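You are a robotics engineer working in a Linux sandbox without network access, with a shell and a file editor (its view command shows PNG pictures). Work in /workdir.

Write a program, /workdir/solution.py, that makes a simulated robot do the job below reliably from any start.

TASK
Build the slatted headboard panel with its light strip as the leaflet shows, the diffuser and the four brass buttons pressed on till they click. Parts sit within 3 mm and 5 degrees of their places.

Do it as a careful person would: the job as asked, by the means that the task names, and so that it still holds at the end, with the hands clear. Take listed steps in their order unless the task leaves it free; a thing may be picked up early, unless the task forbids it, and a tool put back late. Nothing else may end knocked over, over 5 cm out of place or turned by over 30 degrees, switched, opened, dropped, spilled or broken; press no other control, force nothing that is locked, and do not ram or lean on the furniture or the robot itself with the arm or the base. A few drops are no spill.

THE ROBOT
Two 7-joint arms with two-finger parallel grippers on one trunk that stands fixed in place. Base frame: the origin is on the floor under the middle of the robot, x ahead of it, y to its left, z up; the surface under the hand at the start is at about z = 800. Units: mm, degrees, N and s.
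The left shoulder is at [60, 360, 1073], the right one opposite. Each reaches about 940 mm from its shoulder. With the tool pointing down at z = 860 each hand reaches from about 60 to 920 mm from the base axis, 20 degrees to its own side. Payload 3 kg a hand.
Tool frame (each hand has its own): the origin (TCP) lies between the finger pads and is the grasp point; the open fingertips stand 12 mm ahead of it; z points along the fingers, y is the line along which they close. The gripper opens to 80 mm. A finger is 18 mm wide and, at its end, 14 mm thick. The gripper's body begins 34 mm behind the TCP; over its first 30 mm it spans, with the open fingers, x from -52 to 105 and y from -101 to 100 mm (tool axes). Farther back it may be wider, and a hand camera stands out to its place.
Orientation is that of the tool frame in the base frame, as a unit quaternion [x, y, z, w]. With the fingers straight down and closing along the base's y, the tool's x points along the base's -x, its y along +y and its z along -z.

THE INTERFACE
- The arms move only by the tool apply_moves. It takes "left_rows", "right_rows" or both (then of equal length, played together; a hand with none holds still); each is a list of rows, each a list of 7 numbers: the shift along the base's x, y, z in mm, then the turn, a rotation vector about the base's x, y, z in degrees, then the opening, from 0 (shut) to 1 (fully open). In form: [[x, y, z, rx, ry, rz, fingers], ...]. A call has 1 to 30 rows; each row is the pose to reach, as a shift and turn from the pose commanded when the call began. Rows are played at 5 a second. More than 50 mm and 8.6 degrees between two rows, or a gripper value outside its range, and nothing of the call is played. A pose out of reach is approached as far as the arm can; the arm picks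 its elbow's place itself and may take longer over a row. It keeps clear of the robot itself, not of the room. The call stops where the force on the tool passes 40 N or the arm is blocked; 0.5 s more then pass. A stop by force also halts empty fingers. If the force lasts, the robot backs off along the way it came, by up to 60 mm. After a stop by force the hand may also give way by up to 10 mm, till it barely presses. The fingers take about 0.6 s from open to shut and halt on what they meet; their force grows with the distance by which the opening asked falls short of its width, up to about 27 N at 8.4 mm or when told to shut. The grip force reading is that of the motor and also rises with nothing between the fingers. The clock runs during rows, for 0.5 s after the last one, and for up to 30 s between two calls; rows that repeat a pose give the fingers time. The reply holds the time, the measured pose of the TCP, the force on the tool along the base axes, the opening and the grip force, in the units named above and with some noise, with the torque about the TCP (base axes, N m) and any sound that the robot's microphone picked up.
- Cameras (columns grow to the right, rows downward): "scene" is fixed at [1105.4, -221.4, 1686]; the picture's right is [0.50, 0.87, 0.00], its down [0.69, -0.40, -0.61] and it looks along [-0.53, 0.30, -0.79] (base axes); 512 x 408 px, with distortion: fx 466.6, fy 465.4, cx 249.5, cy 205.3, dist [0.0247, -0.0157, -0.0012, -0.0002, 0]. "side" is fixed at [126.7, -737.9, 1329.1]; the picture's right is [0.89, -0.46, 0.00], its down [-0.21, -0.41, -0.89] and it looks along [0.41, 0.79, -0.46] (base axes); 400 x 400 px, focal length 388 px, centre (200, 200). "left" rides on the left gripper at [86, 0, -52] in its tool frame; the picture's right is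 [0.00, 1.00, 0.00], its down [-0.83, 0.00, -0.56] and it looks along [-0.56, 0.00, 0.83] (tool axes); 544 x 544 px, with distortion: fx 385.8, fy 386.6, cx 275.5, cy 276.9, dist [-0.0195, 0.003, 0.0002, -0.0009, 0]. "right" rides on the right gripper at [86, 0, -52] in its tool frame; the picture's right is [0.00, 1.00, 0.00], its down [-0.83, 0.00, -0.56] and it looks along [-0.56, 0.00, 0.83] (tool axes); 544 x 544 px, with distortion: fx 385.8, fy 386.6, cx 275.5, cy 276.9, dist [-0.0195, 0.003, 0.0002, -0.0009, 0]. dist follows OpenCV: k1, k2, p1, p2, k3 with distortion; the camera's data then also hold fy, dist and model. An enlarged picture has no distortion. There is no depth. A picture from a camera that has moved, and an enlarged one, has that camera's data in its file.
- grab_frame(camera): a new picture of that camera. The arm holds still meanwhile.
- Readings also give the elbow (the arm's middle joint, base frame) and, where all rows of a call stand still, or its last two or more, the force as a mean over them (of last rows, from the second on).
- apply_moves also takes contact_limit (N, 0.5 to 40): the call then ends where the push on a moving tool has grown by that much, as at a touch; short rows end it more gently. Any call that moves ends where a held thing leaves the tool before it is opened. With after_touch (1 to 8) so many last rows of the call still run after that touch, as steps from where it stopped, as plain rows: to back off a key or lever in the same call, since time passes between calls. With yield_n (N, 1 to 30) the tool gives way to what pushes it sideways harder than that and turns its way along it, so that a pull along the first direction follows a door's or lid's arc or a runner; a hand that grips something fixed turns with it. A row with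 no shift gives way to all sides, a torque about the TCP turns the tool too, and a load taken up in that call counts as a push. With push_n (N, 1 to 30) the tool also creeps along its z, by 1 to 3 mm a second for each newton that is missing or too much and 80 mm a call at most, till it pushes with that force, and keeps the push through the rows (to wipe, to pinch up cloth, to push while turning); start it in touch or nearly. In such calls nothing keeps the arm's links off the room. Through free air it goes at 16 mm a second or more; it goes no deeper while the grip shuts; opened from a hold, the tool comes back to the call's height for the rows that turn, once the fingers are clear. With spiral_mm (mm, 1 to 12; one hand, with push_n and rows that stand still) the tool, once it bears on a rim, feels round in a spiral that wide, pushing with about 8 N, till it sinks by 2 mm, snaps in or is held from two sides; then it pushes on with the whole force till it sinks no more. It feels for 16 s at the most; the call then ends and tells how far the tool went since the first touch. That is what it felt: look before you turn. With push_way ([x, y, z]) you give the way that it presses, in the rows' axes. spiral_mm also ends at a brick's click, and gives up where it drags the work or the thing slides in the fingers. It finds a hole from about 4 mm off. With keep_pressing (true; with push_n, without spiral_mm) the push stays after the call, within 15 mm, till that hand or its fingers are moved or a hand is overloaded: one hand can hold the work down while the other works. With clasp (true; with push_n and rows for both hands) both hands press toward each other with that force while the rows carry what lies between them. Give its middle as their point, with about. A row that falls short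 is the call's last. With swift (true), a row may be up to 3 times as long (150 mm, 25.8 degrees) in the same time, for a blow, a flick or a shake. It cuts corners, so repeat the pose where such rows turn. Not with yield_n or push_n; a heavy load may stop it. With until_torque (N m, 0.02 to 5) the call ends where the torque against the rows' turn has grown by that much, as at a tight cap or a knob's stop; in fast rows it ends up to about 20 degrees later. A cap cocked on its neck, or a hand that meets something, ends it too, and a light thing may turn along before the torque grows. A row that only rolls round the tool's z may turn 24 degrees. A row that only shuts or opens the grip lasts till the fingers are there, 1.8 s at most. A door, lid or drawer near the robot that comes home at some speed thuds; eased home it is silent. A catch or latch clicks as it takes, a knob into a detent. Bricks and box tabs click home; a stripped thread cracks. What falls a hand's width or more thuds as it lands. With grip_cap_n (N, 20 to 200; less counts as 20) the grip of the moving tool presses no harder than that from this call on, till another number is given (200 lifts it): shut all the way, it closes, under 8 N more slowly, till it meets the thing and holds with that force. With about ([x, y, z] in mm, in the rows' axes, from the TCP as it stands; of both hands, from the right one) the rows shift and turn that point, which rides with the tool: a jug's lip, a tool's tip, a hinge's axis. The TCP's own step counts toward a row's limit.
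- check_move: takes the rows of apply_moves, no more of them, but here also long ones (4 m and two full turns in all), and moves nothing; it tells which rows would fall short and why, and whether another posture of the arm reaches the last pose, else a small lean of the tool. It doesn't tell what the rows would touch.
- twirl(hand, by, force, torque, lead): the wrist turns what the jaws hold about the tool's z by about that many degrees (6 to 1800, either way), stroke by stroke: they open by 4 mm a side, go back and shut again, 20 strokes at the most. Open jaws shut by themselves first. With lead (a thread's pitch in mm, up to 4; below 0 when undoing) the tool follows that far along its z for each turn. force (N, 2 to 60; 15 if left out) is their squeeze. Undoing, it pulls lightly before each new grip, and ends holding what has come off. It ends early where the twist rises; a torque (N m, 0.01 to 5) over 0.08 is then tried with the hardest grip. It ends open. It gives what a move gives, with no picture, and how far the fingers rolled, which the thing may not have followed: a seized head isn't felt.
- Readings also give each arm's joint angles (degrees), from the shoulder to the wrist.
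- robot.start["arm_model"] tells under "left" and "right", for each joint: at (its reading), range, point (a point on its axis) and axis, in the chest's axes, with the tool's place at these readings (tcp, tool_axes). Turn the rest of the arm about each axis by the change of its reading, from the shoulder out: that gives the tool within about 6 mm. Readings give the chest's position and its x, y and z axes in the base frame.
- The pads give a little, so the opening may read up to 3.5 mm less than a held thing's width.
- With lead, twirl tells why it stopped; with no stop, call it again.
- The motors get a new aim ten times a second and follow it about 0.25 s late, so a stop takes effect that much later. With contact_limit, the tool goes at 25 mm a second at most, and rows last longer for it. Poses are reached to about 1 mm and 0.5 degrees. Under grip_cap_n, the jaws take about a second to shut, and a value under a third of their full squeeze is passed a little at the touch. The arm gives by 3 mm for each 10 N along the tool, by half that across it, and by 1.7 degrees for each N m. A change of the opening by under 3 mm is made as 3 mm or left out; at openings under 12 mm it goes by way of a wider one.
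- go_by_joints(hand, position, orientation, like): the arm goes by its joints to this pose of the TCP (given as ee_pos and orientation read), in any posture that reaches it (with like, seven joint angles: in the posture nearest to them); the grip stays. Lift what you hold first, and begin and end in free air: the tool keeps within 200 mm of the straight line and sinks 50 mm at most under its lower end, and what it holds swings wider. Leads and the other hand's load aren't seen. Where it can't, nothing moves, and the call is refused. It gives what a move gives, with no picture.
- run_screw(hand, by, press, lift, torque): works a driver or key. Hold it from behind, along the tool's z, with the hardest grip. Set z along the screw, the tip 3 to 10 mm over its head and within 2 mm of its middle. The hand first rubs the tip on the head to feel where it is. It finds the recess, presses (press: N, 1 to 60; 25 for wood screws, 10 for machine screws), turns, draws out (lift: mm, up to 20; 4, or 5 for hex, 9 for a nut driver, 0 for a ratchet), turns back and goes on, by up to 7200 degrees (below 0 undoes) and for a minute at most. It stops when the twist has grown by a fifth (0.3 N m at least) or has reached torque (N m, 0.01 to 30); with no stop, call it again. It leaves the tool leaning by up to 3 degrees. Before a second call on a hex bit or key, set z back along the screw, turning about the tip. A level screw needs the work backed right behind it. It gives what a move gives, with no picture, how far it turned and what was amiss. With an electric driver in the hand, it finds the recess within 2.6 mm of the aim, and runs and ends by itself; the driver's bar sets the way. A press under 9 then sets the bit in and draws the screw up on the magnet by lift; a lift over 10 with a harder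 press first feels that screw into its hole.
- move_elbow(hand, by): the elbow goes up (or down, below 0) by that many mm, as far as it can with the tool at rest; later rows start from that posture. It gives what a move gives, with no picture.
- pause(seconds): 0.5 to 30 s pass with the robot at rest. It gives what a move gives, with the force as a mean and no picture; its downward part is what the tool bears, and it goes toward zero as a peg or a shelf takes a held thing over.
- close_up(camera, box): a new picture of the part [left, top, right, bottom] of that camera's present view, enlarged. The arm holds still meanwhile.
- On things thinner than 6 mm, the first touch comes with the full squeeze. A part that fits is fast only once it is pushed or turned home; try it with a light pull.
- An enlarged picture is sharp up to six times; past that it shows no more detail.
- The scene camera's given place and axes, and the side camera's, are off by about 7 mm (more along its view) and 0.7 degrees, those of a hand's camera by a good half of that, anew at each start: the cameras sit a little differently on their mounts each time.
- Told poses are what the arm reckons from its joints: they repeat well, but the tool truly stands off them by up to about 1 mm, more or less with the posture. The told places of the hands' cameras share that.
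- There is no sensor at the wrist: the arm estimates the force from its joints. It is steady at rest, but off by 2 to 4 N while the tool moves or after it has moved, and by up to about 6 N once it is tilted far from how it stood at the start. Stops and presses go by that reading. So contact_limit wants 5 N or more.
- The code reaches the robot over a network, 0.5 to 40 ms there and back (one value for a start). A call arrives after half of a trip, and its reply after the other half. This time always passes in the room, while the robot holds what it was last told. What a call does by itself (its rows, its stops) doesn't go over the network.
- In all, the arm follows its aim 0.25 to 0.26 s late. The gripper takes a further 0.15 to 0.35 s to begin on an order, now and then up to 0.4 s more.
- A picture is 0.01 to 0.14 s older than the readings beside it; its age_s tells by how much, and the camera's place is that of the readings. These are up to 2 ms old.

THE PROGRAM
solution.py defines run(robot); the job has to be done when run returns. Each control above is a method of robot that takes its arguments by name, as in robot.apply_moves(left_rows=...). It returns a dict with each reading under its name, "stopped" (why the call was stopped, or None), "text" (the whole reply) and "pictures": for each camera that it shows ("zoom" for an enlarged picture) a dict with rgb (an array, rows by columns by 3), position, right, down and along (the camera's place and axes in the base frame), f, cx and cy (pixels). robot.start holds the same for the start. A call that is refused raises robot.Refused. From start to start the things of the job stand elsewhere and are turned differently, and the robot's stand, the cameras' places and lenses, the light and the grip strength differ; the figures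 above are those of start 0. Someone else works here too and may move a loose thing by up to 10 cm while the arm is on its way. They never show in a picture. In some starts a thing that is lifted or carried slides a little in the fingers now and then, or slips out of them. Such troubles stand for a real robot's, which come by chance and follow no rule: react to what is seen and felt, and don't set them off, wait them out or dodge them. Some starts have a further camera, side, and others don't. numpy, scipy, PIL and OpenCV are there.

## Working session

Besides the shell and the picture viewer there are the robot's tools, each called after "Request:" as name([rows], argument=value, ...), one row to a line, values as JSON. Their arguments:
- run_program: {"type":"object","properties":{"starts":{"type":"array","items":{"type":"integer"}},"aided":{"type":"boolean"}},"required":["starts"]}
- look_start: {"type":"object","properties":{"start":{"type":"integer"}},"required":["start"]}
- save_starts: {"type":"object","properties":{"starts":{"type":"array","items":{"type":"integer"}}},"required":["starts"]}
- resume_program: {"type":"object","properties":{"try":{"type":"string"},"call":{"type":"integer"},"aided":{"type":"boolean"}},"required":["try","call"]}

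Start 0 reads:
time_s: 0.0
left_ee_pos: [587.0, 307.5, 1112.9]
left_orientation: [0.001, 1.0, 0.0, 0.0]
left_force: [0.0, 0.0, 0.0]
left_wrist_torque: [0.0, 0.0, 0.0]
left_finger_gap: 80.1
left_grip_force: 0.0
left_joint angles: [3.9, -4.8, 1.6, 117.9, 0.2, 66.9, 5.4]
left_elbow: [115.0, 354.1, 1395.1]
right_ee_pos: [624.3, -245.1, 1082.3]
right_orientation: [0.0, 1.0, 0.0, 0.0]
right_force: [0.0, 0.0, 0.0]
right_wrist_torque: [0.0, 0.0, 0.0]
right_finger_gap: 80.1
right_grip_force: 0.0
right_joint angles: [6.7, 4.4, 4.9, 111.4, -0.4, 64.2, 11.8]
right_elbow: [163.9, -341.1, 1382.0]
chest position: [0.1, 0.1, 1073.0]
chest axes: [[1.0, -0.0002, 0.0], [0.0002, 1.0, 0.0], [0.0, 0.0, 1.0]]
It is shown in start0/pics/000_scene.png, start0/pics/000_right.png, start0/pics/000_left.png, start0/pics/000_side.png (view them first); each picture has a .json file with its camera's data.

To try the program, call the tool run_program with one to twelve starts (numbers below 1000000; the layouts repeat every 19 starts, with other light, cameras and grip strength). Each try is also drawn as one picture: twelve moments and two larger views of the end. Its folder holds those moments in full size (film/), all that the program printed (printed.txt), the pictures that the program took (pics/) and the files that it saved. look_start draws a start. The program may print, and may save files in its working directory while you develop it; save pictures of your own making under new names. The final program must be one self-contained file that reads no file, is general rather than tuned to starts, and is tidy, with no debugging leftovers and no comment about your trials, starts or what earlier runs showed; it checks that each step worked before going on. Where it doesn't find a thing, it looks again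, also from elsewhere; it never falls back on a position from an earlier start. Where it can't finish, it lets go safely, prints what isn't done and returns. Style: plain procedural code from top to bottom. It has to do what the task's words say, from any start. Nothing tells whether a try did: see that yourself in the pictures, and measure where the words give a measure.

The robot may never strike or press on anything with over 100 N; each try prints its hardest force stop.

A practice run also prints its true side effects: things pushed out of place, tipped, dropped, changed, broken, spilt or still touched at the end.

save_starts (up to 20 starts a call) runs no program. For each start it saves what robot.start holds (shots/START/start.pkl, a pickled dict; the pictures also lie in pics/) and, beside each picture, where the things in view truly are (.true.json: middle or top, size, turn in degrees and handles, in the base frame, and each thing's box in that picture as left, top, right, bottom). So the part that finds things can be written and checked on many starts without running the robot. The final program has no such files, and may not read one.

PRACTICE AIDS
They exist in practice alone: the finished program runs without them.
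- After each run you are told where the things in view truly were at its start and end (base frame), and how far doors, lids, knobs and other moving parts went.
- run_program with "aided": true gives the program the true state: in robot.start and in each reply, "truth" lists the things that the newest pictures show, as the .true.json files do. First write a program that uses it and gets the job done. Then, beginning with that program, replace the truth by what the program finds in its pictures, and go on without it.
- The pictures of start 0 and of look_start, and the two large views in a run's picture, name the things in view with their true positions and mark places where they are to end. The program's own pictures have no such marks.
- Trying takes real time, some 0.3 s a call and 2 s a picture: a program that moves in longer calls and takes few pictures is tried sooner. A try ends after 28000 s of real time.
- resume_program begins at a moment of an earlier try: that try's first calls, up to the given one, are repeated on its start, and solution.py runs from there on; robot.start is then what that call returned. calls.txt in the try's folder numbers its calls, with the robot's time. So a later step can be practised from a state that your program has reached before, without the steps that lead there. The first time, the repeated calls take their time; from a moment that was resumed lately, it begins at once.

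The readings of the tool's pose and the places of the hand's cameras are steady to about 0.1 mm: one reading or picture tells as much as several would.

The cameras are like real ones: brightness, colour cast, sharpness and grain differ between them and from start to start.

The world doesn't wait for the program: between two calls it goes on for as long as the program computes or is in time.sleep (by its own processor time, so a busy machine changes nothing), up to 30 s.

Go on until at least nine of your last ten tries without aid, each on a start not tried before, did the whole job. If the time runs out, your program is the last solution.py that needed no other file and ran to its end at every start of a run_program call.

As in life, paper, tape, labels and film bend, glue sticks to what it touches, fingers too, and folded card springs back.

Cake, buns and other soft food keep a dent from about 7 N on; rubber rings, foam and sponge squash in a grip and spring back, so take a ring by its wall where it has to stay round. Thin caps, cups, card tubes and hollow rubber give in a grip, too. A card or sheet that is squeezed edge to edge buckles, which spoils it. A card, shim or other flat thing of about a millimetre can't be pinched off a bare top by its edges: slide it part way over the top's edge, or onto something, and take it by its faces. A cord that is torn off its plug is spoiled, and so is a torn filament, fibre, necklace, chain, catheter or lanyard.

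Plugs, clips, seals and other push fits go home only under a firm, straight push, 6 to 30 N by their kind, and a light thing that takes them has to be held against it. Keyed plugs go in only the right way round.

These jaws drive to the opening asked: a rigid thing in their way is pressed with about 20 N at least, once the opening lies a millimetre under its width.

```bash
cd /workdir; ls -laR . | head -60; cat start0/pics/*.json | head -150; nproc; free -g
```

```text
.:
total 16
drwxr-xr-x  4 agent agent 4096 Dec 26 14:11 .
drwxr-xr-x 22 root  root  4096 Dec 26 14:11 ..
drwxr-xr-x  2 agent agent 4096 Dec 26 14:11 pics
drwxr-xr-x  3 agent agent 4096 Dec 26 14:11 start0

./pics:
total 8
drwxr-xr-x 2 agent agent 4096 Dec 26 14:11 .
drwxr-xr-x 4 agent agent 4096 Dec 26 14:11 ..

./start0:
total 12
drwxr-xr-x 3 agent agent 4096 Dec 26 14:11 .
drwxr-xr-x 4 agent agent 4096 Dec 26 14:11 ..
drwxr-xr-x 2 agent agent 4096 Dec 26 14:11 pics

./start0/pics:
total 1488
drwxr-xr-x 2 agent agent   4096 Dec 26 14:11 .
drwxr-xr-x 3 agent agent   4096 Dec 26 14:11 ..
-rw-r--r-- 1 agent agent    270 Jan  1  1970 000_left.json
-rw-r--r-- 1 agent agent 452479 Jan  1  1970 000_left.png
-rw-r--r-- 1 agent agent    272 Jan  1  1970 000_right.json
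-rw-r--r-- 1 agent agent 399565 Jan  1  1970 000_right.png
-rw-r--r-- 1 agent agent    275 Jan  1  1970 000_scene.json
-rw-r--r-- 1 agent agent 330589 Jan  1  1970 000_scene.png
-rw-r--r-- 1 agent agent    196 Jan  1  1970 000_side.json
-rw-r--r-- 1 agent agent 308238 Jan  1  1970 000_side.png
{"position": [500.5, 307.6, 1165.2], "right": [0.0005, 1.0, -0.0], "down": [0.8268, -0.0004, 0.5625], "along": [0.5625, -0.0003, -0.8268], "f": 385.8, "cx": 275.5, "cy": 276.9, "fy": 386.6, "dist": [-0.0195, 0.003, 0.0002, -0.0009, 0], "model": "radial", "age_s": 0.036}{"position": [537.4, -245.8, 1134.9], "right": [-0.0005, 1.0, 0.0003], "down": [0.8268, 0.0003, 0.5626], "along": [0.5626, 0.0006, -0.8268], "f": 385.8, "cx": 275.5, "cy": 276.9, "fy": 386.6, "dist": [-0.0195, 0.003, 0.0002, -0.0009, 0], "model": "radial", "age_s": 0.021}{"position": [1105.4, -221.4, 1686.0], "right": [0.4991, 0.8666, 0.0], "down": [0.6873, -0.3958, -0.6091], "along": [-0.5278, 0.304, -0.7931], "f": 466.6, "cx": 249.5, "cy": 205.3, "fy": 465.4, "dist": [0.0247, -0.0157, -0.0012, -0.0002, 0], "model": "radial", "age_s": 0.03}{"position": [126.7, -737.9, 1329.1], "right": [0.8888, -0.4584, 0.0], "down": [-0.2123, -0.4116, -0.8863], "along": [0.4063, 0.7877, -0.4631], "f": 387.9, "cx": 200.0, "cy": 200.0, "age_s": 0.03}2
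               total        used        free      shared  buff/cache   available
Mem:               3           0           3           0           0           3
Swap:              0           0           0
```

View /workdir/start0/pics/000_scene.png

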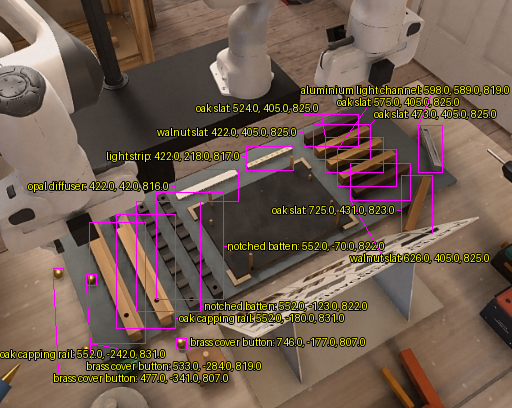

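View /workdir/start0/pics/000_right.png

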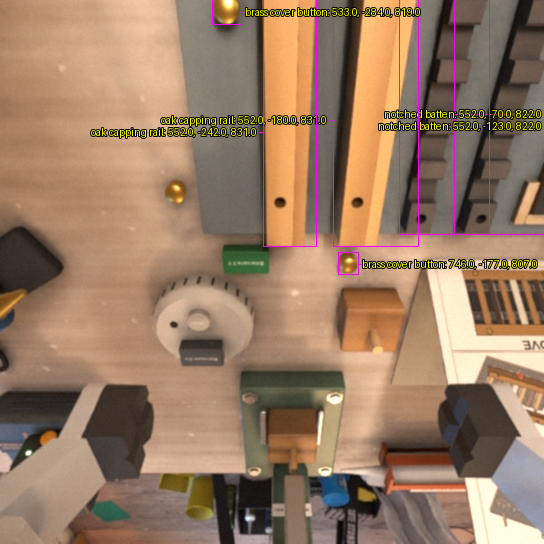

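View /workdir/start0/pics/000_left.png

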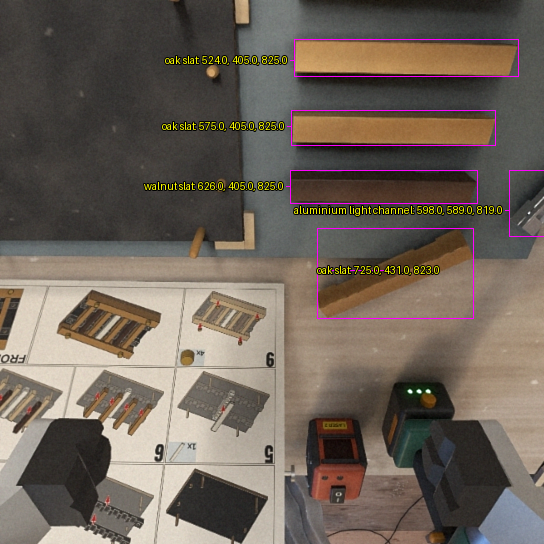

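View /workdir/start0/pics/000_side.png

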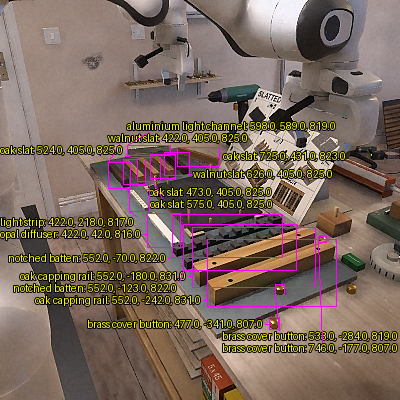

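Request:
save_starts(starts=[0,1,2,3,4,5,6,7,8,9,10,11,12,13,14,15,16,17,18])

```text
shots/0: start.pkl, pics/000_scene.true.json, pics/000_right.true.json, pics/000_left.true.json, pics/000_side.true.json
shots/1: start.pkl, pics/000_scene.true.json, pics/000_right.true.json, pics/000_left.true.json, pics/000_side.true.json
shots/2: start.pkl, pics/000_scene.true.json, pics/000_right.true.json, pics/000_left.true.json, pics/000_side.true.json
shots/3: start.pkl, pics/000_scene.true.json, pics/000_right.true.json, pics/000_left.true.json, pics/000_side.true.json
shots/4: start.pkl, pics/000_scene.true.json, pics/000_right.true.json, pics/000_left.true.json, pics/000_side.true.json
shots/5: start.pkl, pics/000_scene.true.json, pics/000_right.true.json, pics/000_left.true.json, pics/000_side.true.json
shots/6: start.pkl, pics/000_scene.true.json, pics/000_right.true.json, pics/000_left.true.json, pics/000_side.true.json
shots/7: start.pkl, pics/000_scene.true.json, pics/000_right.true.json, pics/000_left.true.json, pics/000_side.true.json
shots/8: start.pkl, pics/000_scene.true.json, pics/000_right.true.json, pics/000_left.true.json, pics/000_side.true.json
shots/9: start.pkl, pics/000_scene.true.json, pics/000_right.true.json, pics/000_left.true.json, pics/000_side.true.json
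shots/10: start.pkl, pics/000_scene.true.json, pics/000_right.true.json, pics/000_left.true.json, pics/000_side.true.json
shots/11: start.pkl, pics/000_scene.true.json, pics/000_right.true.json, pics/000_left.true.json, pics/000_side.true.json
shots/12: start.pkl, pics/000_scene.true.json, pics/000_right.true.json, pics/000_left.true.json, pics/000_side.true.json
shots/13: start.pkl, pics/000_scene.true.json, pics/000_right.true.json, pics/000_left.true.json, pics/000_side.true.json
shots/14: start.pkl, pics/000_scene.true.json, pics/000_right.true.json, pics/000_left.true.json, pics/000_side.true.json
shots/15: start.pkl, pics/000_scene.true.json, pics/000_right.true.json, pics/000_left.true.json, pics/000_side.true.json
shots/16: start.pkl, pics/000_scene.true.json, pics/000_right.true.json, pics/000_left.true.json, pics/000_side.true.json
shots/17: start.pkl, pics/000_scene.true.json, pics/000_right.true.json, pics/000_left.true.json, pics/000_side.true.json
shots/18: start.pkl, pics/000_scene.true.json, pics/000_right.true.json, pics/000_left.true.json, pics/000_side.true.json
```

```bash
cd /workdir; ls -R shots/0; cat shots/0/pics/000_scene.true.json; echo; python3 -c "
import pickle
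d=pickle.load(open('shots/0/start.pkl','rb'))
for k,v in d.items():
    if k=='pictures':
        for c,p in v.items(): print(c,{a:(b if a!='rgb' else b.shape) for a,b in p.items()})
    else: print(k,':',v)
"; python3 -c "import sys,cv2,scipy,numpy; print(sys.version, cv2.__version__, scipy.__version__, numpy.__version__)"; pip list 2>/dev/null
```

```text
shots/0:
pics
start.pkl

shots/0/pics:
000_left.json
000_left.png
000_left.true.json
000_right.json
000_right.png
000_right.true.json
000_scene.json
000_scene.png
000_scene.true.json
000_side.json
000_side.png
000_side.true.json
{"time_s": 0.0, "things": [{"name": "notched batten", "centre": [552.0, -70.0, 822.0], "size": [295.0, 22.0, 20.0], "yaw": 0.0, "tilt": 0, "foot_top_z": [812.0, 832.0], "box": [156, 192, 223, 299]}, {"name": "oak capping rail", "centre": [552.0, -180.0, 831.0], "size": [300.0, 32.0, 38.0], "yaw": 0.0, "tilt": 0, "foot_top_z": [812.0, 850.0], "box": [116, 214, 175, 328]}, {"name": "notched batten", "centre": [552.0, -123.0, 822.0], "size": [295.0, 22.0, 20.0], "yaw": 0.0, "tilt": 0, "foot_top_z": [812.0, 832.0], "box": [136, 201, 200, 311]}, {"name": "oak capping rail", "centre": [552.0, -242.0, 831.0], "size": [300.0, 32.0, 38.0], "yaw": 0.0, "tilt": 0, "foot_top_z": [812.0, 850.0], "box": [89, 222, 145, 343]}, {"name": "walnut slat", "centre": [422.0, 405.0, 825.0], "size": [20.0, 160.0, 27.0], "yaw": 0.0, "tilt": 0, "foot_top_z": [812.0, 839.0], "box": [303, 114, 358, 146]}, {"name": "oak slat", "centre": [473.0, 405.0, 825.0], "size": [20.0, 160.0, 27.0], "yaw": 0.0, "tilt": 0, "foot_top_z": [812.0, 839.0], "box": [313, 124, 370, 159]}, {"name": "oak slat", "centre": [524.0, 405.0, 825.0], "size": [20.0, 160.0, 27.0], "yaw": 0.0, "tilt": 0, "foot_top_z": [812.0, 839.0], "box": [325, 137, 383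, 172]}, {"name": "oak slat", "centre": [575.0, 405.0, 825.0], "size": [20.0, 160.0, 27.0], "yaw": 0.0, "tilt": 0, "foot_top_z": [812.0, 839.0], "box": [337, 149, 396, 186]}, {"name": "walnut slat", "centre": [626.0, 405.0, 825.0], "size": [20.0, 160.0, 27.0], "yaw": 0.0, "tilt": 0, "foot_top_z": [812.0, 839.0], "box": [350, 163, 410, 200]}, {"name": "oak slat", "centre": [725.0, 431.0, 823.0], "size": [20.0, 160.0, 27.0], "yaw": -144.0, "tilt": 11, "foot_top_z": [800.0, 846.0], "box": [401, 175, 432, 233]}, {"name": "aluminium light channel", "centre": [598.0, 589.0, 819.0], "size": [20.0, 160.0, 18.0], "yaw": 57.0, "tilt": 12, "foot_top_z": [800.0, 839.0], "box": [418, 125, 442, 172]}, {"name": "light strip", "centre": [422.0, 218.0, 817.0], "size": [12.0, 130.0, 11.0], "yaw": 0.0, "tilt": 0, "foot_top_z": [812.0, 823.0], "box": [246, 146, 293, 170]}, {"name": "opal diffuser", "centre": [422.0, 42.0, 816.0], "size": [20.0, 160.0, 9.0], "yaw": 0.0, "tilt": 0, "foot_top_z": [812.0, 821.0], "box": [175, 169, 238, 201]}, {"name": "brass cover button", "centre": [533.0, -284.0, 819.0], "size": [18.0, 18.0, 15.0], "yaw": 178.0, "tilt": 0, "foot_top_z": [812.0, 827.0], "box": [86, 274, 96, 285]}, {"name": "brass cover button", "centre": [477.0, -341.0, 807.0], "size": [18.0, 18.0, 15.0], "yaw": 106.0, "tilt": 0, "foot_top_z": [800.0, 815.0], "box": [53, 268, 63, 279]}, {"name": "brass cover button", "centre": [746.0, -177.0, 807.0], "size": [18.0, 18.0, 15.0], "yaw": 73.0, "tilt": 0, "foot_top_z": [800.0, 815.0], "box": [176, 338, 186, 349]}]}
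stopped : None
text : time_s: 0.0
left_ee_pos: [587.0, 307.5, 1112.9]
left_orientation: [0.001, 1.0, 0.0, 0.0]
left_force: [0.0, 0.0, 0.0]
left_wrist_torque: [0.0, 0.0, 0.0]
left_finger_gap: 80.1
left_grip_force: 0.0
left_joint angles: [3.9, -4.8, 1.6, 117.9, 0.2, 66.9, 5.4]
left_elbow: [115.0, 354.1, 1395.1]
right_ee_pos: [624.3, -245.1, 1082.3]
right_orientation: [0.0, 1.0, 0.0, 0.0]
right_force: [0.0, 0.0, 0.0]
right_wrist_torque: [0.0, 0.0, 0.0]
right_finger_gap: 80.1
right_grip_force: 0.0
right_joint angles: [6.7, 4.4, 4.9, 111.4, -0.4, 64.2, 11.8]
right_elbow: [163.9, -341.1, 1382.0]
chest position: [0.1, 0.1, 1073.0]
chest axes: [[1.0, -0.0002, 0.0], [0.0002, 1.0, 0.0], [0.0, 0.0, 1.0]]
time_s : 0.0
left_ee_pos : [587.0, 307.5, 1112.9]
left_orientation : [0.001, 1.0, 0.0, 0.0]
left_force : [0.0, 0.0, 0.0]
left_wrist_torque : [0.0, 0.0, 0.0]
left_finger_gap : 80.1
left_grip_force : 0.0
left_joint angles : [3.9, -4.8, 1.6, 117.9, 0.2, 66.9, 5.4]
left_elbow : [115.0, 354.1, 1395.1]
right_ee_pos : [624.3, -245.1, 1082.3]
right_orientation : [0.0, 1.0, 0.0, 0.0]
right_force : [0.0, 0.0, 0.0]
right_wrist_torque : [0.0, 0.0, 0.0]
right_finger_gap : 80.1
right_grip_force : 0.0
right_joint angles : [6.7, 4.4, 4.9, 111.4, -0.4, 64.2, 11.8]
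right_elbow : [163.9, -341.1, 1382.0]
chest position : [0.1, 0.1, 1073.0]
chest axes : [[1.0, -0.0002, 0.0], [0.0002, 1.0, 0.0], [0.0, 0.0, 1.0]]
scene {'position': array([1105.4, -221.4, 1686. ]), 'right': array([0.4991, 0.8666, 0.    ]), 'down': array([ 0.6873, -0.3958, -0.6091]), 'along': array([-0.5278,  0.304 , -0.7931]), 'f': 466.6, 'cx': 249.5, 'cy': 205.3, 'fy': 465.4, 'dist': array([ 0.0247, -0.0157, -0.0012, -0.0002,  0.    ]), 'model': 'radial', 'age_s': 0.03, 'rgb': (408, 512, 3)}
right {'position': array([ 537.4, -245.8, 1134.9]), 'right': array([-5.e-04,  1.e+00,  3.e-04]), 'down': array([8.268e-01, 3.000e-04, 5.626e-01]), 'along': array([ 5.626e-01,  6.000e-04, -8.268e-01]), 'f': 385.8, 'cx': 275.5, 'cy': 276.9, 'fy': 386.6, 'dist': array([-0.0195,  0.003 ,  0.0002, -0.0009,  0.    ]), 'model': 'radial', 'age_s': 0.021, 'rgb': (544, 544, 3)}
left {'position': array([ 500.5,  307.6, 1165.2]), 'right': array([ 5.e-04,  1.e+00, -0.e+00]), 'down': array([ 8.268e-01, -4.000e-04,  5.625e-01]), 'along': array([ 5.625e-01, -3.000e-04, -8.268e-01]), 'f': 385.8, 'cx': 275.5, 'cy': 276.9, 'fy': 386.6, 'dist': array([-0.0195,  0.003 ,  0.0002, -0.0009,  0.    ]), 'model': 'radial', 'age_s': 0.036, 'rgb': (544, 544, 3)}
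side {'position': array([ 126.7, -737.9, 1329.1]), 'right': array([ 0.8888, -0.4584,  0.    ]), 'down': array([-0.2123, -0.4116, -0.8863]), 'along': array([ 0.4063,  0.7877, -0.4631]), 'f': 387.9, 'cx': 200.0, 'cy': 200.0, 'age_s': 0.03, 'rgb': (400, 400, 3)}
arm_model : {'left': {'at': [3.95, -4.81, 1.65, 117.89, 0.16, 66.93, 5.44], 'range': [[-164.0, 164.0], [-99.0, 99.0], [-164.0, 164.0], [6.0, 174.0], [-164.0, 164.0], [-33.0, 179.0], [-209.0, 119.0]], 'point': [[60.0, 360.0, 0.0], [60.0, 360.0, 0.0], [33.5, 361.8, 314.9], [115.4, 353.8, 321.8], [499.1, 316.4, 247.1], [499.1, 316.4, 247.1], [586.7, 307.9, 140.1]], 'axis': [[0.0, 0.0, -1.0], [0.0688, 0.9976, 0.0], [0.0837, -0.0058, -0.9965], [0.0974, 0.9952, 0.0024], [-0.9157, 0.0887, 0.3921], [0.0963, 0.9954, -0.0002], [0.0003, 0.0001, 1.0]], 'slides': [False, False, False, False, False, False, False], 'tcp': [586.7, 307.9, 40.1], 'tool_axes': [[-1.0, 0.0016, 0.0003], [0.0016, 1.0, -0.0001], [-0.0003, -0.0001, -1.0]]}, 'right': {'at': [6.74, 4.35, 4.9, 111.42, -0.4, 64.24, 11.83], 'range': [[-164.0, 164.0], [-99.0, 99.0], [-164.0, 164.0], [6.0, 174.0], [-164.0, 164.0], [-33.0, 179.0], [-209.0, 119.0]], 'point': [[60.0, -360.0, 0.0], [60.0, -360.0, 0.0], [83.8, -357.2, 315.1], [164.4, -340.6, 308.9], [538.1, -263.1, 216.3], [538.1, -263.1, 216.3], [624.3, -245.1, 109.3]], 'axis': [[0.0, 0.0, 1.0], [-0.1173, 0.9931, 0.0], [0.0754, 0.0089, 0.9971], [-0.2015, 0.9795, 0.0065], [0.8816, 0.1842, -0.4345], [-0.2044, 0.9789, 0.0003], [0.0001, 0.0003, -1.0]], 'slides': [False, False, False, False, False, False, False], 'tcp': [624.3, -245.0, 9.3], 'tool_axes': [[-1.0, 0.0006, -0.0001], [0.0006, 1.0, 0.0003], [0.0001, 0.0003, -1.0]]}}
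3.13.15 (main, Aug  5 2026, 12:25:43) [GCC 15.3.0] 4.12.0 1.16.1 2.3.5
```

```bash
cd /workdir; mkdir -p v; cat > tools.py <<'E'
import pickle, json, numpy as np, cv2, glob
from PIL import Image
def load(s): return pickle.load(open(f'/workdir/shots/{s}/start.pkl','rb'))
def truth(s):
    out={}
    for f in glob.glob(f'/workdir/shots/{s}/pics/*.true.json'):
        for t in json.load(open(f))['things']:
            out[(t['name'],tuple(t['centre']))]=t
    return sorted(out.values(),key=lambda t:(t['name'],t['centre']))
def sheet(ims,cols,name,scale=1):
    ims=[cv2.resize(i,None,fx=scale,fy=scale,interpolation=cv2.INTER_CUBIC) if scale!=1 else i for i in ims]
    h=max(i.shape[0] for i in ims); w=max(i.shape[1] for i in ims)
    rows=(len(ims)+cols-1)//cols
    S=np.zeros((rows*h,cols*w,3),np.uint8)
    for k,i in enumerate(ims):
        if i.ndim==2: i=np.dstack([i]*3)
        S[(k//cols)*h:(k//cols)*h+i.shape[0],(k%cols)*w:(k%cols)*w+i.shape[1]]=i
    Image.fromarray(S).save(name)
E
python3 -c "
from tools import *
for s in range(19):
    d=load(s); print('---',s,list(d['pictures']),d['left_ee_pos'],d['right_ee_pos'],d['chest position'],d['chest axes'][0], d['pictures']['scene']['position'])
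    for t in truth(s): print('  ',t['name'][:18].ljust(18),t['centre'],t['size'],t['yaw'],t['tilt'],t['foot_top_z'],{k:v for k,v in t.items() if k not in ('name','centre','size','yaw','tilt','foot_top_z','box')} or '')
" > v/all.txt; head -130 v/all.txt; grep -e --- v/all.txt
python3 -c "
from tools import *
sheet([load(s)['pictures']['scene']['rgb'] for s in range(0,6)],3,'v/a.png',1.25)
sheet([load(s)['pictures']['scene']['rgb'] for s in range(6,12)],3,'v/b.png',1.25)
sheet([load(s)['pictures']['scene']['rgb'] for s in range(12,19)],3,'v/c.png',1.25)
"
```

```text
--- 0 ['scene', 'right', 'left', 'side'] [587.0, 307.5, 1112.9] [624.3, -245.1, 1082.3] [0.1, 0.1, 1073.0] [1.0, -0.0002, 0.0] [1105.4 -221.4 1686. ]
   aluminium light ch [598.0, 589.0, 819.0] [20.0, 160.0, 18.0] 57.0 12 [800.0, 839.0] 
   brass cover button [477.0, -341.0, 807.0] [18.0, 18.0, 15.0] 106.0 0 [800.0, 815.0] 
   brass cover button [533.0, -284.0, 819.0] [18.0, 18.0, 15.0] 178.0 0 [812.0, 827.0] 
   brass cover button [746.0, -177.0, 807.0] [18.0, 18.0, 15.0] 73.0 0 [800.0, 815.0] 
   light strip        [422.0, 218.0, 817.0] [12.0, 130.0, 11.0] 0.0 0 [812.0, 823.0] 
   notched batten     [552.0, -123.0, 822.0] [295.0, 22.0, 20.0] 0.0 0 [812.0, 832.0] 
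   notched batten     [552.0, -70.0, 822.0] [295.0, 22.0, 20.0] 0.0 0 [812.0, 832.0] 
   oak capping rail   [552.0, -242.0, 831.0] [300.0, 32.0, 38.0] 0.0 0 [812.0, 850.0] 
   oak capping rail   [552.0, -180.0, 831.0] [300.0, 32.0, 38.0] 0.0 0 [812.0, 850.0] 
   oak slat           [473.0, 405.0, 825.0] [20.0, 160.0, 27.0] 0.0 0 [812.0, 839.0] 
   oak slat           [524.0, 405.0, 825.0] [20.0, 160.0, 27.0] 0.0 0 [812.0, 839.0] 
   oak slat           [575.0, 405.0, 825.0] [20.0, 160.0, 27.0] 0.0 0 [812.0, 839.0] 
   oak slat           [725.0, 431.0, 823.0] [20.0, 160.0, 27.0] -144.0 11 [800.0, 846.0] 
   opal diffuser      [422.0, 42.0, 816.0] [20.0, 160.0, 9.0] 0.0 0 [812.0, 821.0] 
   walnut slat        [422.0, 405.0, 825.0] [20.0, 160.0, 27.0] 0.0 0 [812.0, 839.0] 
   walnut slat        [626.0, 405.0, 825.0] [20.0, 160.0, 27.0] 0.0 0 [812.0, 839.0] 
--- 1 ['scene', 'right', 'left', 'side'] [609.3, 125.3, 1059.8] [520.9, -308.3, 1073.8] [-0.1, -0.1, 1073.0] [1.0, 0.0, 0.0] [ -22.7 -736.7 1557.3]
   aluminium light ch [457.0, 435.0, 820.0] [20.0, 160.0, 18.0] -27.0 9 [800.0, 841.0] 
   brass cover button [468.0, -489.0, 809.0] [18.0, 18.0, 15.0] -176.0 90 [798.0, 819.0] 
   brass cover button [604.0, -505.0, 809.0] [18.0, 18.0, 15.0] -152.0 151 [796.0, 822.0] 
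   brass cover button [625.0, -268.0, 807.0] [18.0, 18.0, 15.0] -131.0 0 [800.0, 815.0] 
   light strip        [322.0, 68.0, 817.0] [12.0, 130.0, 11.0] 0.0 0 [812.0, 823.0] 
   notched batten     [452.0, -273.0, 822.0] [295.0, 22.0, 20.0] 0.0 0 [812.0, 832.0] 
   notched batten     [452.0, -220.0, 822.0] [295.0, 22.0, 20.0] 0.0 0 [812.0, 832.0] 
   oak capping rail   [452.0, -392.0, 831.0] [300.0, 32.0, 38.0] 0.0 0 [812.0, 850.0] 
   oak capping rail   [452.0, -330.0, 831.0] [300.0, 32.0, 38.0] 0.0 0 [812.0, 850.0] 
   oak slat           [424.0, 255.0, 825.0] [20.0, 160.0, 27.0] 0.0 0 [812.0, 839.0] 
   oak slat           [475.0, 255.0, 825.0] [20.0, 160.0, 27.0] 0.0 0 [812.0, 839.0] 
   oak slat           [580.0, 376.0, 825.0] [20.0, 160.0, 27.0] -167.0 0 [812.0, 839.0] 
   oak slat           [662.0, 228.0, 820.0] [20.0, 160.0, 27.0] 80.0 5 [800.0, 841.0] 
   opal diffuser      [322.0, -108.0, 816.0] [20.0, 160.0, 9.0] 0.0 0 [812.0, 821.0] 
   walnut slat        [312.0, 319.0, 825.0] [20.0, 160.0, 27.0] -15.0 0 [812.0, 839.0] 
   walnut slat        [526.0, 255.0, 825.0] [20.0, 160.0, 27.0] 0.0 0 [812.0, 839.0] 
--- 2 ['scene', 'right', 'left', 'side'] [645.7, 195.5, 1057.0] [492.5, -298.2, 1148.0] [0.2, -0.2, 1073.1] [1.0, 0.0, 0.0] [1020.7 -464.1 1510.4]
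   aluminium light ch [454.0, 479.0, 821.0] [20.0, 160.0, 18.0] 91.0 0 [812.0, 830.0] 
   brass cover button [375.0, -457.0, 807.0] [18.0, 18.0, 15.0] -93.0 0 [800.0, 815.0] 
   brass cover button [493.0, -386.0, 819.0] [18.0, 18.0, 15.0] 85.0 0 [812.0, 827.0] 
   brass cover button [643.0, -290.0, 807.0] [18.0, 18.0, 15.0] -176.0 0 [800.0, 815.0] 
   light strip        [322.0, 118.0, 817.0] [12.0, 130.0, 11.0] 0.0 0 [812.0, 823.0] 
   notched batten     [452.0, -223.0, 822.0] [295.0, 22.0, 20.0] 0.0 0 [812.0, 832.0] 
   notched batten     [452.0, -170.0, 822.0] [295.0, 22.0, 20.0] 0.0 0 [812.0, 832.0] 
   oak capping rail   [452.0, -342.0, 831.0] [300.0, 32.0, 38.0] 0.0 0 [812.0, 850.0] 
   oak capping rail   [452.0, -280.0, 831.0] [300.0, 32.0, 38.0] 0.0 0 [812.0, 850.0] 
   oak slat           [373.0, 305.0, 825.0] [20.0, 160.0, 27.0] 0.0 0 [812.0, 839.0] 
   oak slat           [424.0, 305.0, 825.0] [20.0, 160.0, 27.0] 0.0 0 [812.0, 839.0] 
   oak slat           [475.0, 305.0, 825.0] [20.0, 160.0, 27.0] 0.0 0 [812.0, 839.0] 
   oak slat           [641.0, 332.0, 820.0] [20.0, 160.0, 27.0] -144.0 5 [800.0, 841.0] 
   opal diffuser      [322.0, -58.0, 816.0] [20.0, 160.0, 9.0] 0.0 0 [812.0, 821.0] 
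   walnut slat        [322.0, 305.0, 825.0] [20.0, 160.0, 27.0] 0.0 0 [812.0, 839.0] 
   walnut slat        [526.0, 305.0, 825.0] [20.0, 160.0, 27.0] 0.0 0 [812.0, 839.0] 
--- 3 ['scene', 'right', 'left', 'side'] [516.4, 261.9, 1149.2] [597.4, -216.6, 1123.4] [0.0, 0.0, 1073.0] [1.0, -0.0002, 0.0] [ 238.4 -662.2 1549. ]
   aluminium light ch [390.0, 579.0, 821.0] [20.0, 160.0, 18.0] 68.0 0 [812.0, 830.0] 
   brass cover button [393.0, -356.0, 807.0] [18.0, 18.0, 15.0] 53.0 0 [800.0, 815.0] 
   brass cover button [519.0, -295.0, 819.0] [18.0, 18.0, 15.0] 117.0 0 [812.0, 827.0] 
   brass cover button [556.0, -287.0, 819.0] [18.0, 18.0, 15.0] 44.0 0 [812.0, 827.0] 
   light strip        [322.0, 218.0, 817.0] [12.0, 130.0, 11.0] 0.0 0 [812.0, 823.0] 
   notched batten     [452.0, -123.0, 822.0] [295.0, 22.0, 20.0] 0.0 0 [812.0, 832.0] 
   notched batten     [452.0, -70.0, 822.0] [295.0, 22.0, 20.0] 0.0 0 [812.0, 832.0] 
   oak capping rail   [452.0, -242.0, 831.0] [300.0, 32.0, 38.0] 0.0 0 [812.0, 850.0] 
   oak capping rail   [452.0, -180.0, 831.0] [300.0, 32.0, 38.0] 0.0 0 [812.0, 850.0] 
   oak slat           [373.0, 405.0, 825.0] [20.0, 160.0, 27.0] 0.0 0 [812.0, 839.0] 
   oak slat           [424.0, 405.0, 825.0] [20.0, 160.0, 27.0] 0.0 0 [812.0, 839.0] 
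   oak slat           [475.0, 405.0, 825.0] [20.0, 160.0, 27.0] 0.0 0 [812.0, 839.0] 
   oak slat           [577.0, 405.0, 825.0] [20.0, 160.0, 27.0] 0.0 0 [812.0, 839.0] 
   opal diffuser      [322.0, 42.0, 816.0] [20.0, 160.0, 9.0] 0.0 0 [812.0, 821.0] 
   walnut slat        [322.0, 405.0, 825.0] [20.0, 160.0, 27.0] 0.0 0 [812.0, 839.0] 
   walnut slat        [526.0, 405.0, 825.0] [20.0, 160.0, 27.0] 0.0 0 [812.0, 839.0] 
--- 4 ['scene', 'right', 'left', 'side'] [468.5, 237.9, 1146.6] [663.5, -164.2, 1052.3] [-0.0, -0.0, 1073.0] [1.0, -0.0002, 0.0] [1230.6   74.3 1594.3]
   aluminium light ch [522.0, 530.0, 821.0] [20.0, 160.0, 18.0] -102.0 0 [812.0, 830.0] 
   brass cover button [622.0, -335.0, 807.0] [18.0, 18.0, 15.0] 79.0 0 [800.0, 815.0] 
   brass cover button [694.0, -314.0, 819.0] [18.0, 18.0, 15.0] 136.0 0 [812.0, 827.0] 
   brass cover button [780.0, -202.0, 807.0] [18.0, 18.0, 15.0] -162.0 0 [800.0, 815.0] 
   light strip        [472.0, 218.0, 817.0] [12.0, 130.0, 11.0] 0.0 0 [812.0, 823.0] 
   notched batten     [602.0, -70.0, 822.0] [295.0, 22.0, 20.0] 0.0 0 [812.0, 832.0] 
   notched batten     [643.0, -121.0, 822.0] [295.0, 22.0, 20.0] -178.0 0 [812.0, 832.0] 
   oak capping rail   [602.0, -242.0, 831.0] [300.0, 32.0, 38.0] 0.0 0 [812.0, 850.0] 
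   oak capping rail   [602.0, -180.0, 831.0] [300.0, 32.0, 38.0] 0.0 0 [812.0, 850.0] 
   oak slat           [523.0, 405.0, 825.0] [20.0, 160.0, 27.0] 0.0 0 [812.0, 839.0] 
   oak slat           [574.0, 405.0, 825.0] [20.0, 160.0, 27.0] 0.0 0 [812.0, 839.0] 
   oak slat           [625.0, 405.0, 825.0] [20.0, 160.0, 27.0] 0.0 0 [812.0, 839.0] 
   oak slat           [727.0, 405.0, 825.0] [20.0, 160.0, 27.0] 0.0 0 [812.0, 839.0] 
   opal diffuser      [472.0, 42.0, 816.0] [20.0, 160.0, 9.0] 0.0 0 [812.0, 821.0] 
   walnut slat        [472.0, 405.0, 825.0] [20.0, 160.0, 27.0] 0.0 0 [812.0, 839.0] 
   walnut slat        [676.0, 405.0, 825.0] [20.0, 160.0, 27.0] 0.0 0 [812.0, 839.0] 
--- 5 ['scene', 'right', 'left', 'side'] [527.0, 236.4, 1112.4] [632.8, -258.4, 1109.6] [0.1, 0.0, 1073.0] [1.0, 0.0, 0.0] [ 203.8 -696.4 1581.3]
   aluminium light ch [567.0, 506.0, 821.0] [20.0, 160.0, 18.0] 99.0 0 [812.0, 830.0] 
   brass cover button [505.0, -394.0, 807.0] [18.0, 18.0, 15.0] 127.0 0 [800.0, 815.0] 
   brass cover button [607.0, -391.0, 807.0] [18.0, 18.0, 15.0] -104.0 0 [800.0, 815.0] 
   brass cover button [671.0, -364.0, 807.0] [18.0, 18.0, 15.0] -97.0 0 [800.0, 815.0] 
   light strip        [372.0, 168.0, 817.0] [12.0, 130.0, 11.0] 0.0 0 [812.0, 823.0] 
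   notched batten     [502.0, -173.0, 822.0] [295.0, 22.0, 20.0] 0.0 0 [812.0, 832.0] 
   notched batten     [502.0, -120.0, 822.0] [295.0, 22.0, 20.0] 0.0 0 [812.0, 832.0] 
   oak capping rail   [502.0, -292.0, 831.0] [300.0, 32.0, 38.0] 0.0 0 [812.0, 850.0] 
   oak capping rail   [502.0, -230.0, 831.0] [300.0, 32.0, 38.0] 0.0 0 [812.0, 850.0] 
   oak slat           [423.0, 355.0, 825.0] [20.0, 160.0, 27.0] 0.0 0 [812.0, 839.0] 
   oak slat           [474.0, 355.0, 825.0] [20.0, 160.0, 27.0] 0.0 0 [812.0, 839.0] 
   oak slat           [525.0, 355.0, 825.0] [20.0, 160.0, 27.0] 0.0 0 [812.0, 839.0] 
   oak slat           [627.0, 355.0, 825.0] [20.0, 160.0, 27.0] 0.0 0 [812.0, 839.0] 
   opal diffuser      [372.0, -8.0, 816.0] [20.0, 160.0, 9.0] 0.0 0 [812.0, 821.0] 
   walnut slat        [333.0, 449.0, 825.0] [20.0, 160.0, 27.0] 170.0 0 [812.0, 839.0] 
   walnut slat        [576.0, 355.0, 825.0] [20.0, 160.0, 27.0] 0.0 0 [812.0, 839.0] 
--- 6 ['scene', 'right', 'left', 'side'] [466.9, 283.0, 1113.9] [407.5, -50.2, 1084.2] [0.1, -0.1, 1072.9] [1.0, 0.0, 0.0] [  75.8 -654.7 1213.3]
   aluminium light ch [520.0, 639.0, 819.0] [20.0, 160.0, 18.0] -68.0 16 [799.0, 838.0] 
   brass cover button [502.0, -245.0, 819.0] [18.0, 18.0, 15.0] -13.0 0 [812.0, 827.0] 
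   brass cover button [602.0, -286.0, 807.0] [18.0, 18.0, 15.0] 149.0 0 [800.0, 815.0] 
   brass cover button [616.0, -249.0, 819.0] [18.0, 18.0, 15.0] -17.0 0 [812.0, 827.0] 
   light strip        [422.0, 268.0, 817.0] [12.0, 130.0, 11.0] 0.0 0 [812.0, 823.0] 
   notched batten     [527.0, -18.0, 822.0] [295.0, 22.0, 20.0] 178.0 0 [812.0, 832.0] 
   notched batten     [552.0, -73.0, 822.0] [295.0, 22.0, 20.0] 0.0 0 [812.0, 832.0] 
   oak capping rail   [552.0, -192.0, 831.0] [300.0, 32.0, 38.0] 0.0 0 [812.0, 850.0] 
   oak capping rail   [552.0, -130.0, 831.0] [300.0, 32.0, 38.0] 0.0 0 [812.0, 850.0] 
   oak slat           [473.0, 455.0, 825.0] [20.0, 160.0, 27.0] 0.0 0 [812.0, 839.0] 
   oak slat           [524.0, 455.0, 825.0] [20.0, 160.0, 27.0] 0.0 0 [812.0, 839.0] 
   oak slat           [575.0, 455.0, 825.0] [20.0, 160.0, 27.0] 0.0 0 [812.0, 839.0] 
   oak slat           [677.0, 455.0, 825.0] [20.0, 160.0, 27.0] 0.0 0 [812.0, 839.0] 
   opal diffuser      [422.0, 92.0, 816.0] [20.0, 160.0, 9.0] 0.0 0 [812.0, 821.0] 
   walnut slat        [422.0, 455.0, 825.0] [20.0, 160.0, 27.0] 0.0 0 [812.0, 839.0] 
   walnut slat        [765.0, 485.0, 820.0] [20.0, 160.0, 27.0] 46.0 6 [800.0, 840.0] 
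--- 7 ['scene', 'right', 'left', 'side'] [654.4, 216.8, 1129.0] [541.6, -351.5, 1126.5] [-0.1, 0.1, 1072.9] [1.0, 0.0, 0.0] [ 924.3 -472.9 1709.1]
   aluminium light ch [450.0, 402.0, 821.0] [20.0, 160.0, 18.0] -120.0 0 [812.0, 830.0] 
   brass cover button [466.0, -505.0, 807.0] [18.0, 18.0, 15.0] 135.0 0 [800.0, 815.0] 
   brass cover button [475.0, -465.0, 819.0] [18.0, 18.0, 15.0] -71.0 0 [812.0, 827.0] 
   brass cover button [738.0, -302.0, 807.0] [18.0, 18.0, 15.0] -125.0 0 [800.0, 815.0] 
   light strip        [422.0, 68.0, 817.0] [12.0, 130.0, 11.0] 0.0 0 [812.0, 823.0] 
   notched batten     [513.0, -262.0, 822.0] [295.0, 22.0, 20.0] -1.0 0 [812.0, 832.0] 
   notched batten     [552.0, -220.0, 822.0] [295.0, 22.0, 20.0] 0.0 0 [812.0, 832.0] 
   oak capping rail   [552.0, -392.0, 831.0] [300.0, 32.0, 38.0] 0.0 0 [812.0, 850.0] 
   oak capping rail   [552.0, -330.0, 831.0] [300.0, 32.0, 38.0] 0.0 0 [812.0, 850.0] 
   oak slat           [473.0, 255.0, 825.0] [20.0, 160.0, 27.0] 0.0 0 [812.0, 839.0] 
--- 0 ['scene', 'right', 'left', 'side'] [587.0, 307.5, 1112.9] [624.3, -245.1, 1082.3] [0.1, 0.1, 1073.0] [1.0, -0.0002, 0.0] [1105.4 -221.4 1686. ]
--- 1 ['scene', 'right', 'left', 'side'] [609.3, 125.3, 1059.8] [520.9, -308.3, 1073.8] [-0.1, -0.1, 1073.0] [1.0, 0.0, 0.0] [ -22.7 -736.7 1557.3]
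--- 2 ['scene', 'right', 'left', 'side'] [645.7, 195.5, 1057.0] [492.5, -298.2, 1148.0] [0.2, -0.2, 1073.1] [1.0, 0.0, 0.0] [1020.7 -464.1 1510.4]
--- 3 ['scene', 'right', 'left', 'side'] [516.4, 261.9, 1149.2] [597.4, -216.6, 1123.4] [0.0, 0.0, 1073.0] [1.0, -0.0002, 0.0] [ 238.4 -662.2 1549. ]
--- 4 ['scene', 'right', 'left', 'side'] [468.5, 237.9, 1146.6] [663.5, -164.2, 1052.3] [-0.0, -0.0, 1073.0] [1.0, -0.0002, 0.0] [1230.6   74.3 1594.3]
--- 5 ['scene', 'right', 'left', 'side'] [527.0, 236.4, 1112.4] [632.8, -258.4, 1109.6] [0.1, 0.0, 1073.0] [1.0, 0.0, 0.0] [ 203.8 -696.4 1581.3]
--- 6 ['scene', 'right', 'left', 'side'] [466.9, 283.0, 1113.9] [407.5, -50.2, 1084.2] [0.1, -0.1, 1072.9] [1.0, 0.0, 0.0] [  75.8 -654.7 1213.3]
--- 7 ['scene', 'right', 'left', 'side'] [654.4, 216.8, 1129.0] [541.6, -351.5, 1126.5] [-0.1, 0.1, 1072.9] [1.0, 0.0, 0.0] [ 924.3 -472.9 1709.1]
--- 8 ['scene', 'right', 'left', 'side'] [648.2, 251.9, 1074.6] [456.9, -244.3, 1124.2] [0.0, -0.1, 1073.0] [1.0, -0.0002, 0.0] [ 952.  -725.9 1504.2]
--- 9 ['scene', 'right', 'left', 'side'] [574.1, 196.7, 1057.4] [556.2, -216.0, 1146.2] [0.0, -0.2, 1072.9] [1.0, -0.0002, 0.0] [ -33.3  785.2 1551.5]
--- 10 ['scene', 'right', 'left', 'side'] [520.3, 196.3, 1115.1] [545.8, -373.2, 1089.9] [-0.1, 0.1, 1073.1] [1.0, -0.0002, 0.0] [ 140.  -871.5 1323.3]
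--- 11 ['scene', 'right', 'left', 'side'] [455.6, 255.7, 1100.8] [592.9, -168.8, 1146.9] [-0.0, -0.0, 1072.8] [1.0, -0.0002, 0.0] [1175.6  314.2 1568.7]
--- 12 ['scene', 'right', 'left', 'side'] [595.9, 224.8, 1159.0] [600.6, -279.4, 1091.0] [0.2, 0.1, 1073.0] [1.0, -0.0002, 0.0] [ 203.1  765.7 1695.6]
--- 13 ['scene', 'right', 'left', 'side'] [489.9, 263.3, 1123.8] [597.7, -289.7, 1118.6] [-0.1, 0.2, 1072.9] [1.0, 0.0, 0.0] [  21.8  756.1 1569. ]
--- 14 ['scene', 'right', 'left', 'side'] [407.5, 47.4, 1074.5] [515.5, -375.0, 1097.0] [-0.1, -0.0, 1072.8] [1.0, 0.0, 0.0] [   2.6 -717.3 1534.9]
--- 15 ['scene', 'right', 'left', 'side'] [530.7, 225.4, 1110.2] [593.0, -304.1, 1089.1] [-0.0, -0.1, 1073.1] [1.0, -0.0002, 0.0] [1348.   504.3 1865.9]
--- 16 ['scene', 'right', 'left', 'side'] [581.8, 310.8, 1069.8] [537.1, -149.7, 1138.8] [0.1, -0.1, 1073.0] [1.0, -0.0002, 0.0] [ 989.9 -439.  1561.6]
--- 17 ['scene', 'right', 'left', 'side'] [641.4, 176.3, 1136.1] [491.4, -336.6, 1075.1] [0.1, 0.1, 1072.9] [1.0, 0.0, 0.0] [1068.3 -590.3 1505.2]
--- 18 ['scene', 'right', 'left', 'side'] [610.7, 169.6, 1051.9] [463.5, -246.7, 1114.8] [0.0, 0.0, 1073.0] [1.0, -0.0002, 0.0] [ 936.4 -923.7 1749.5]
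```

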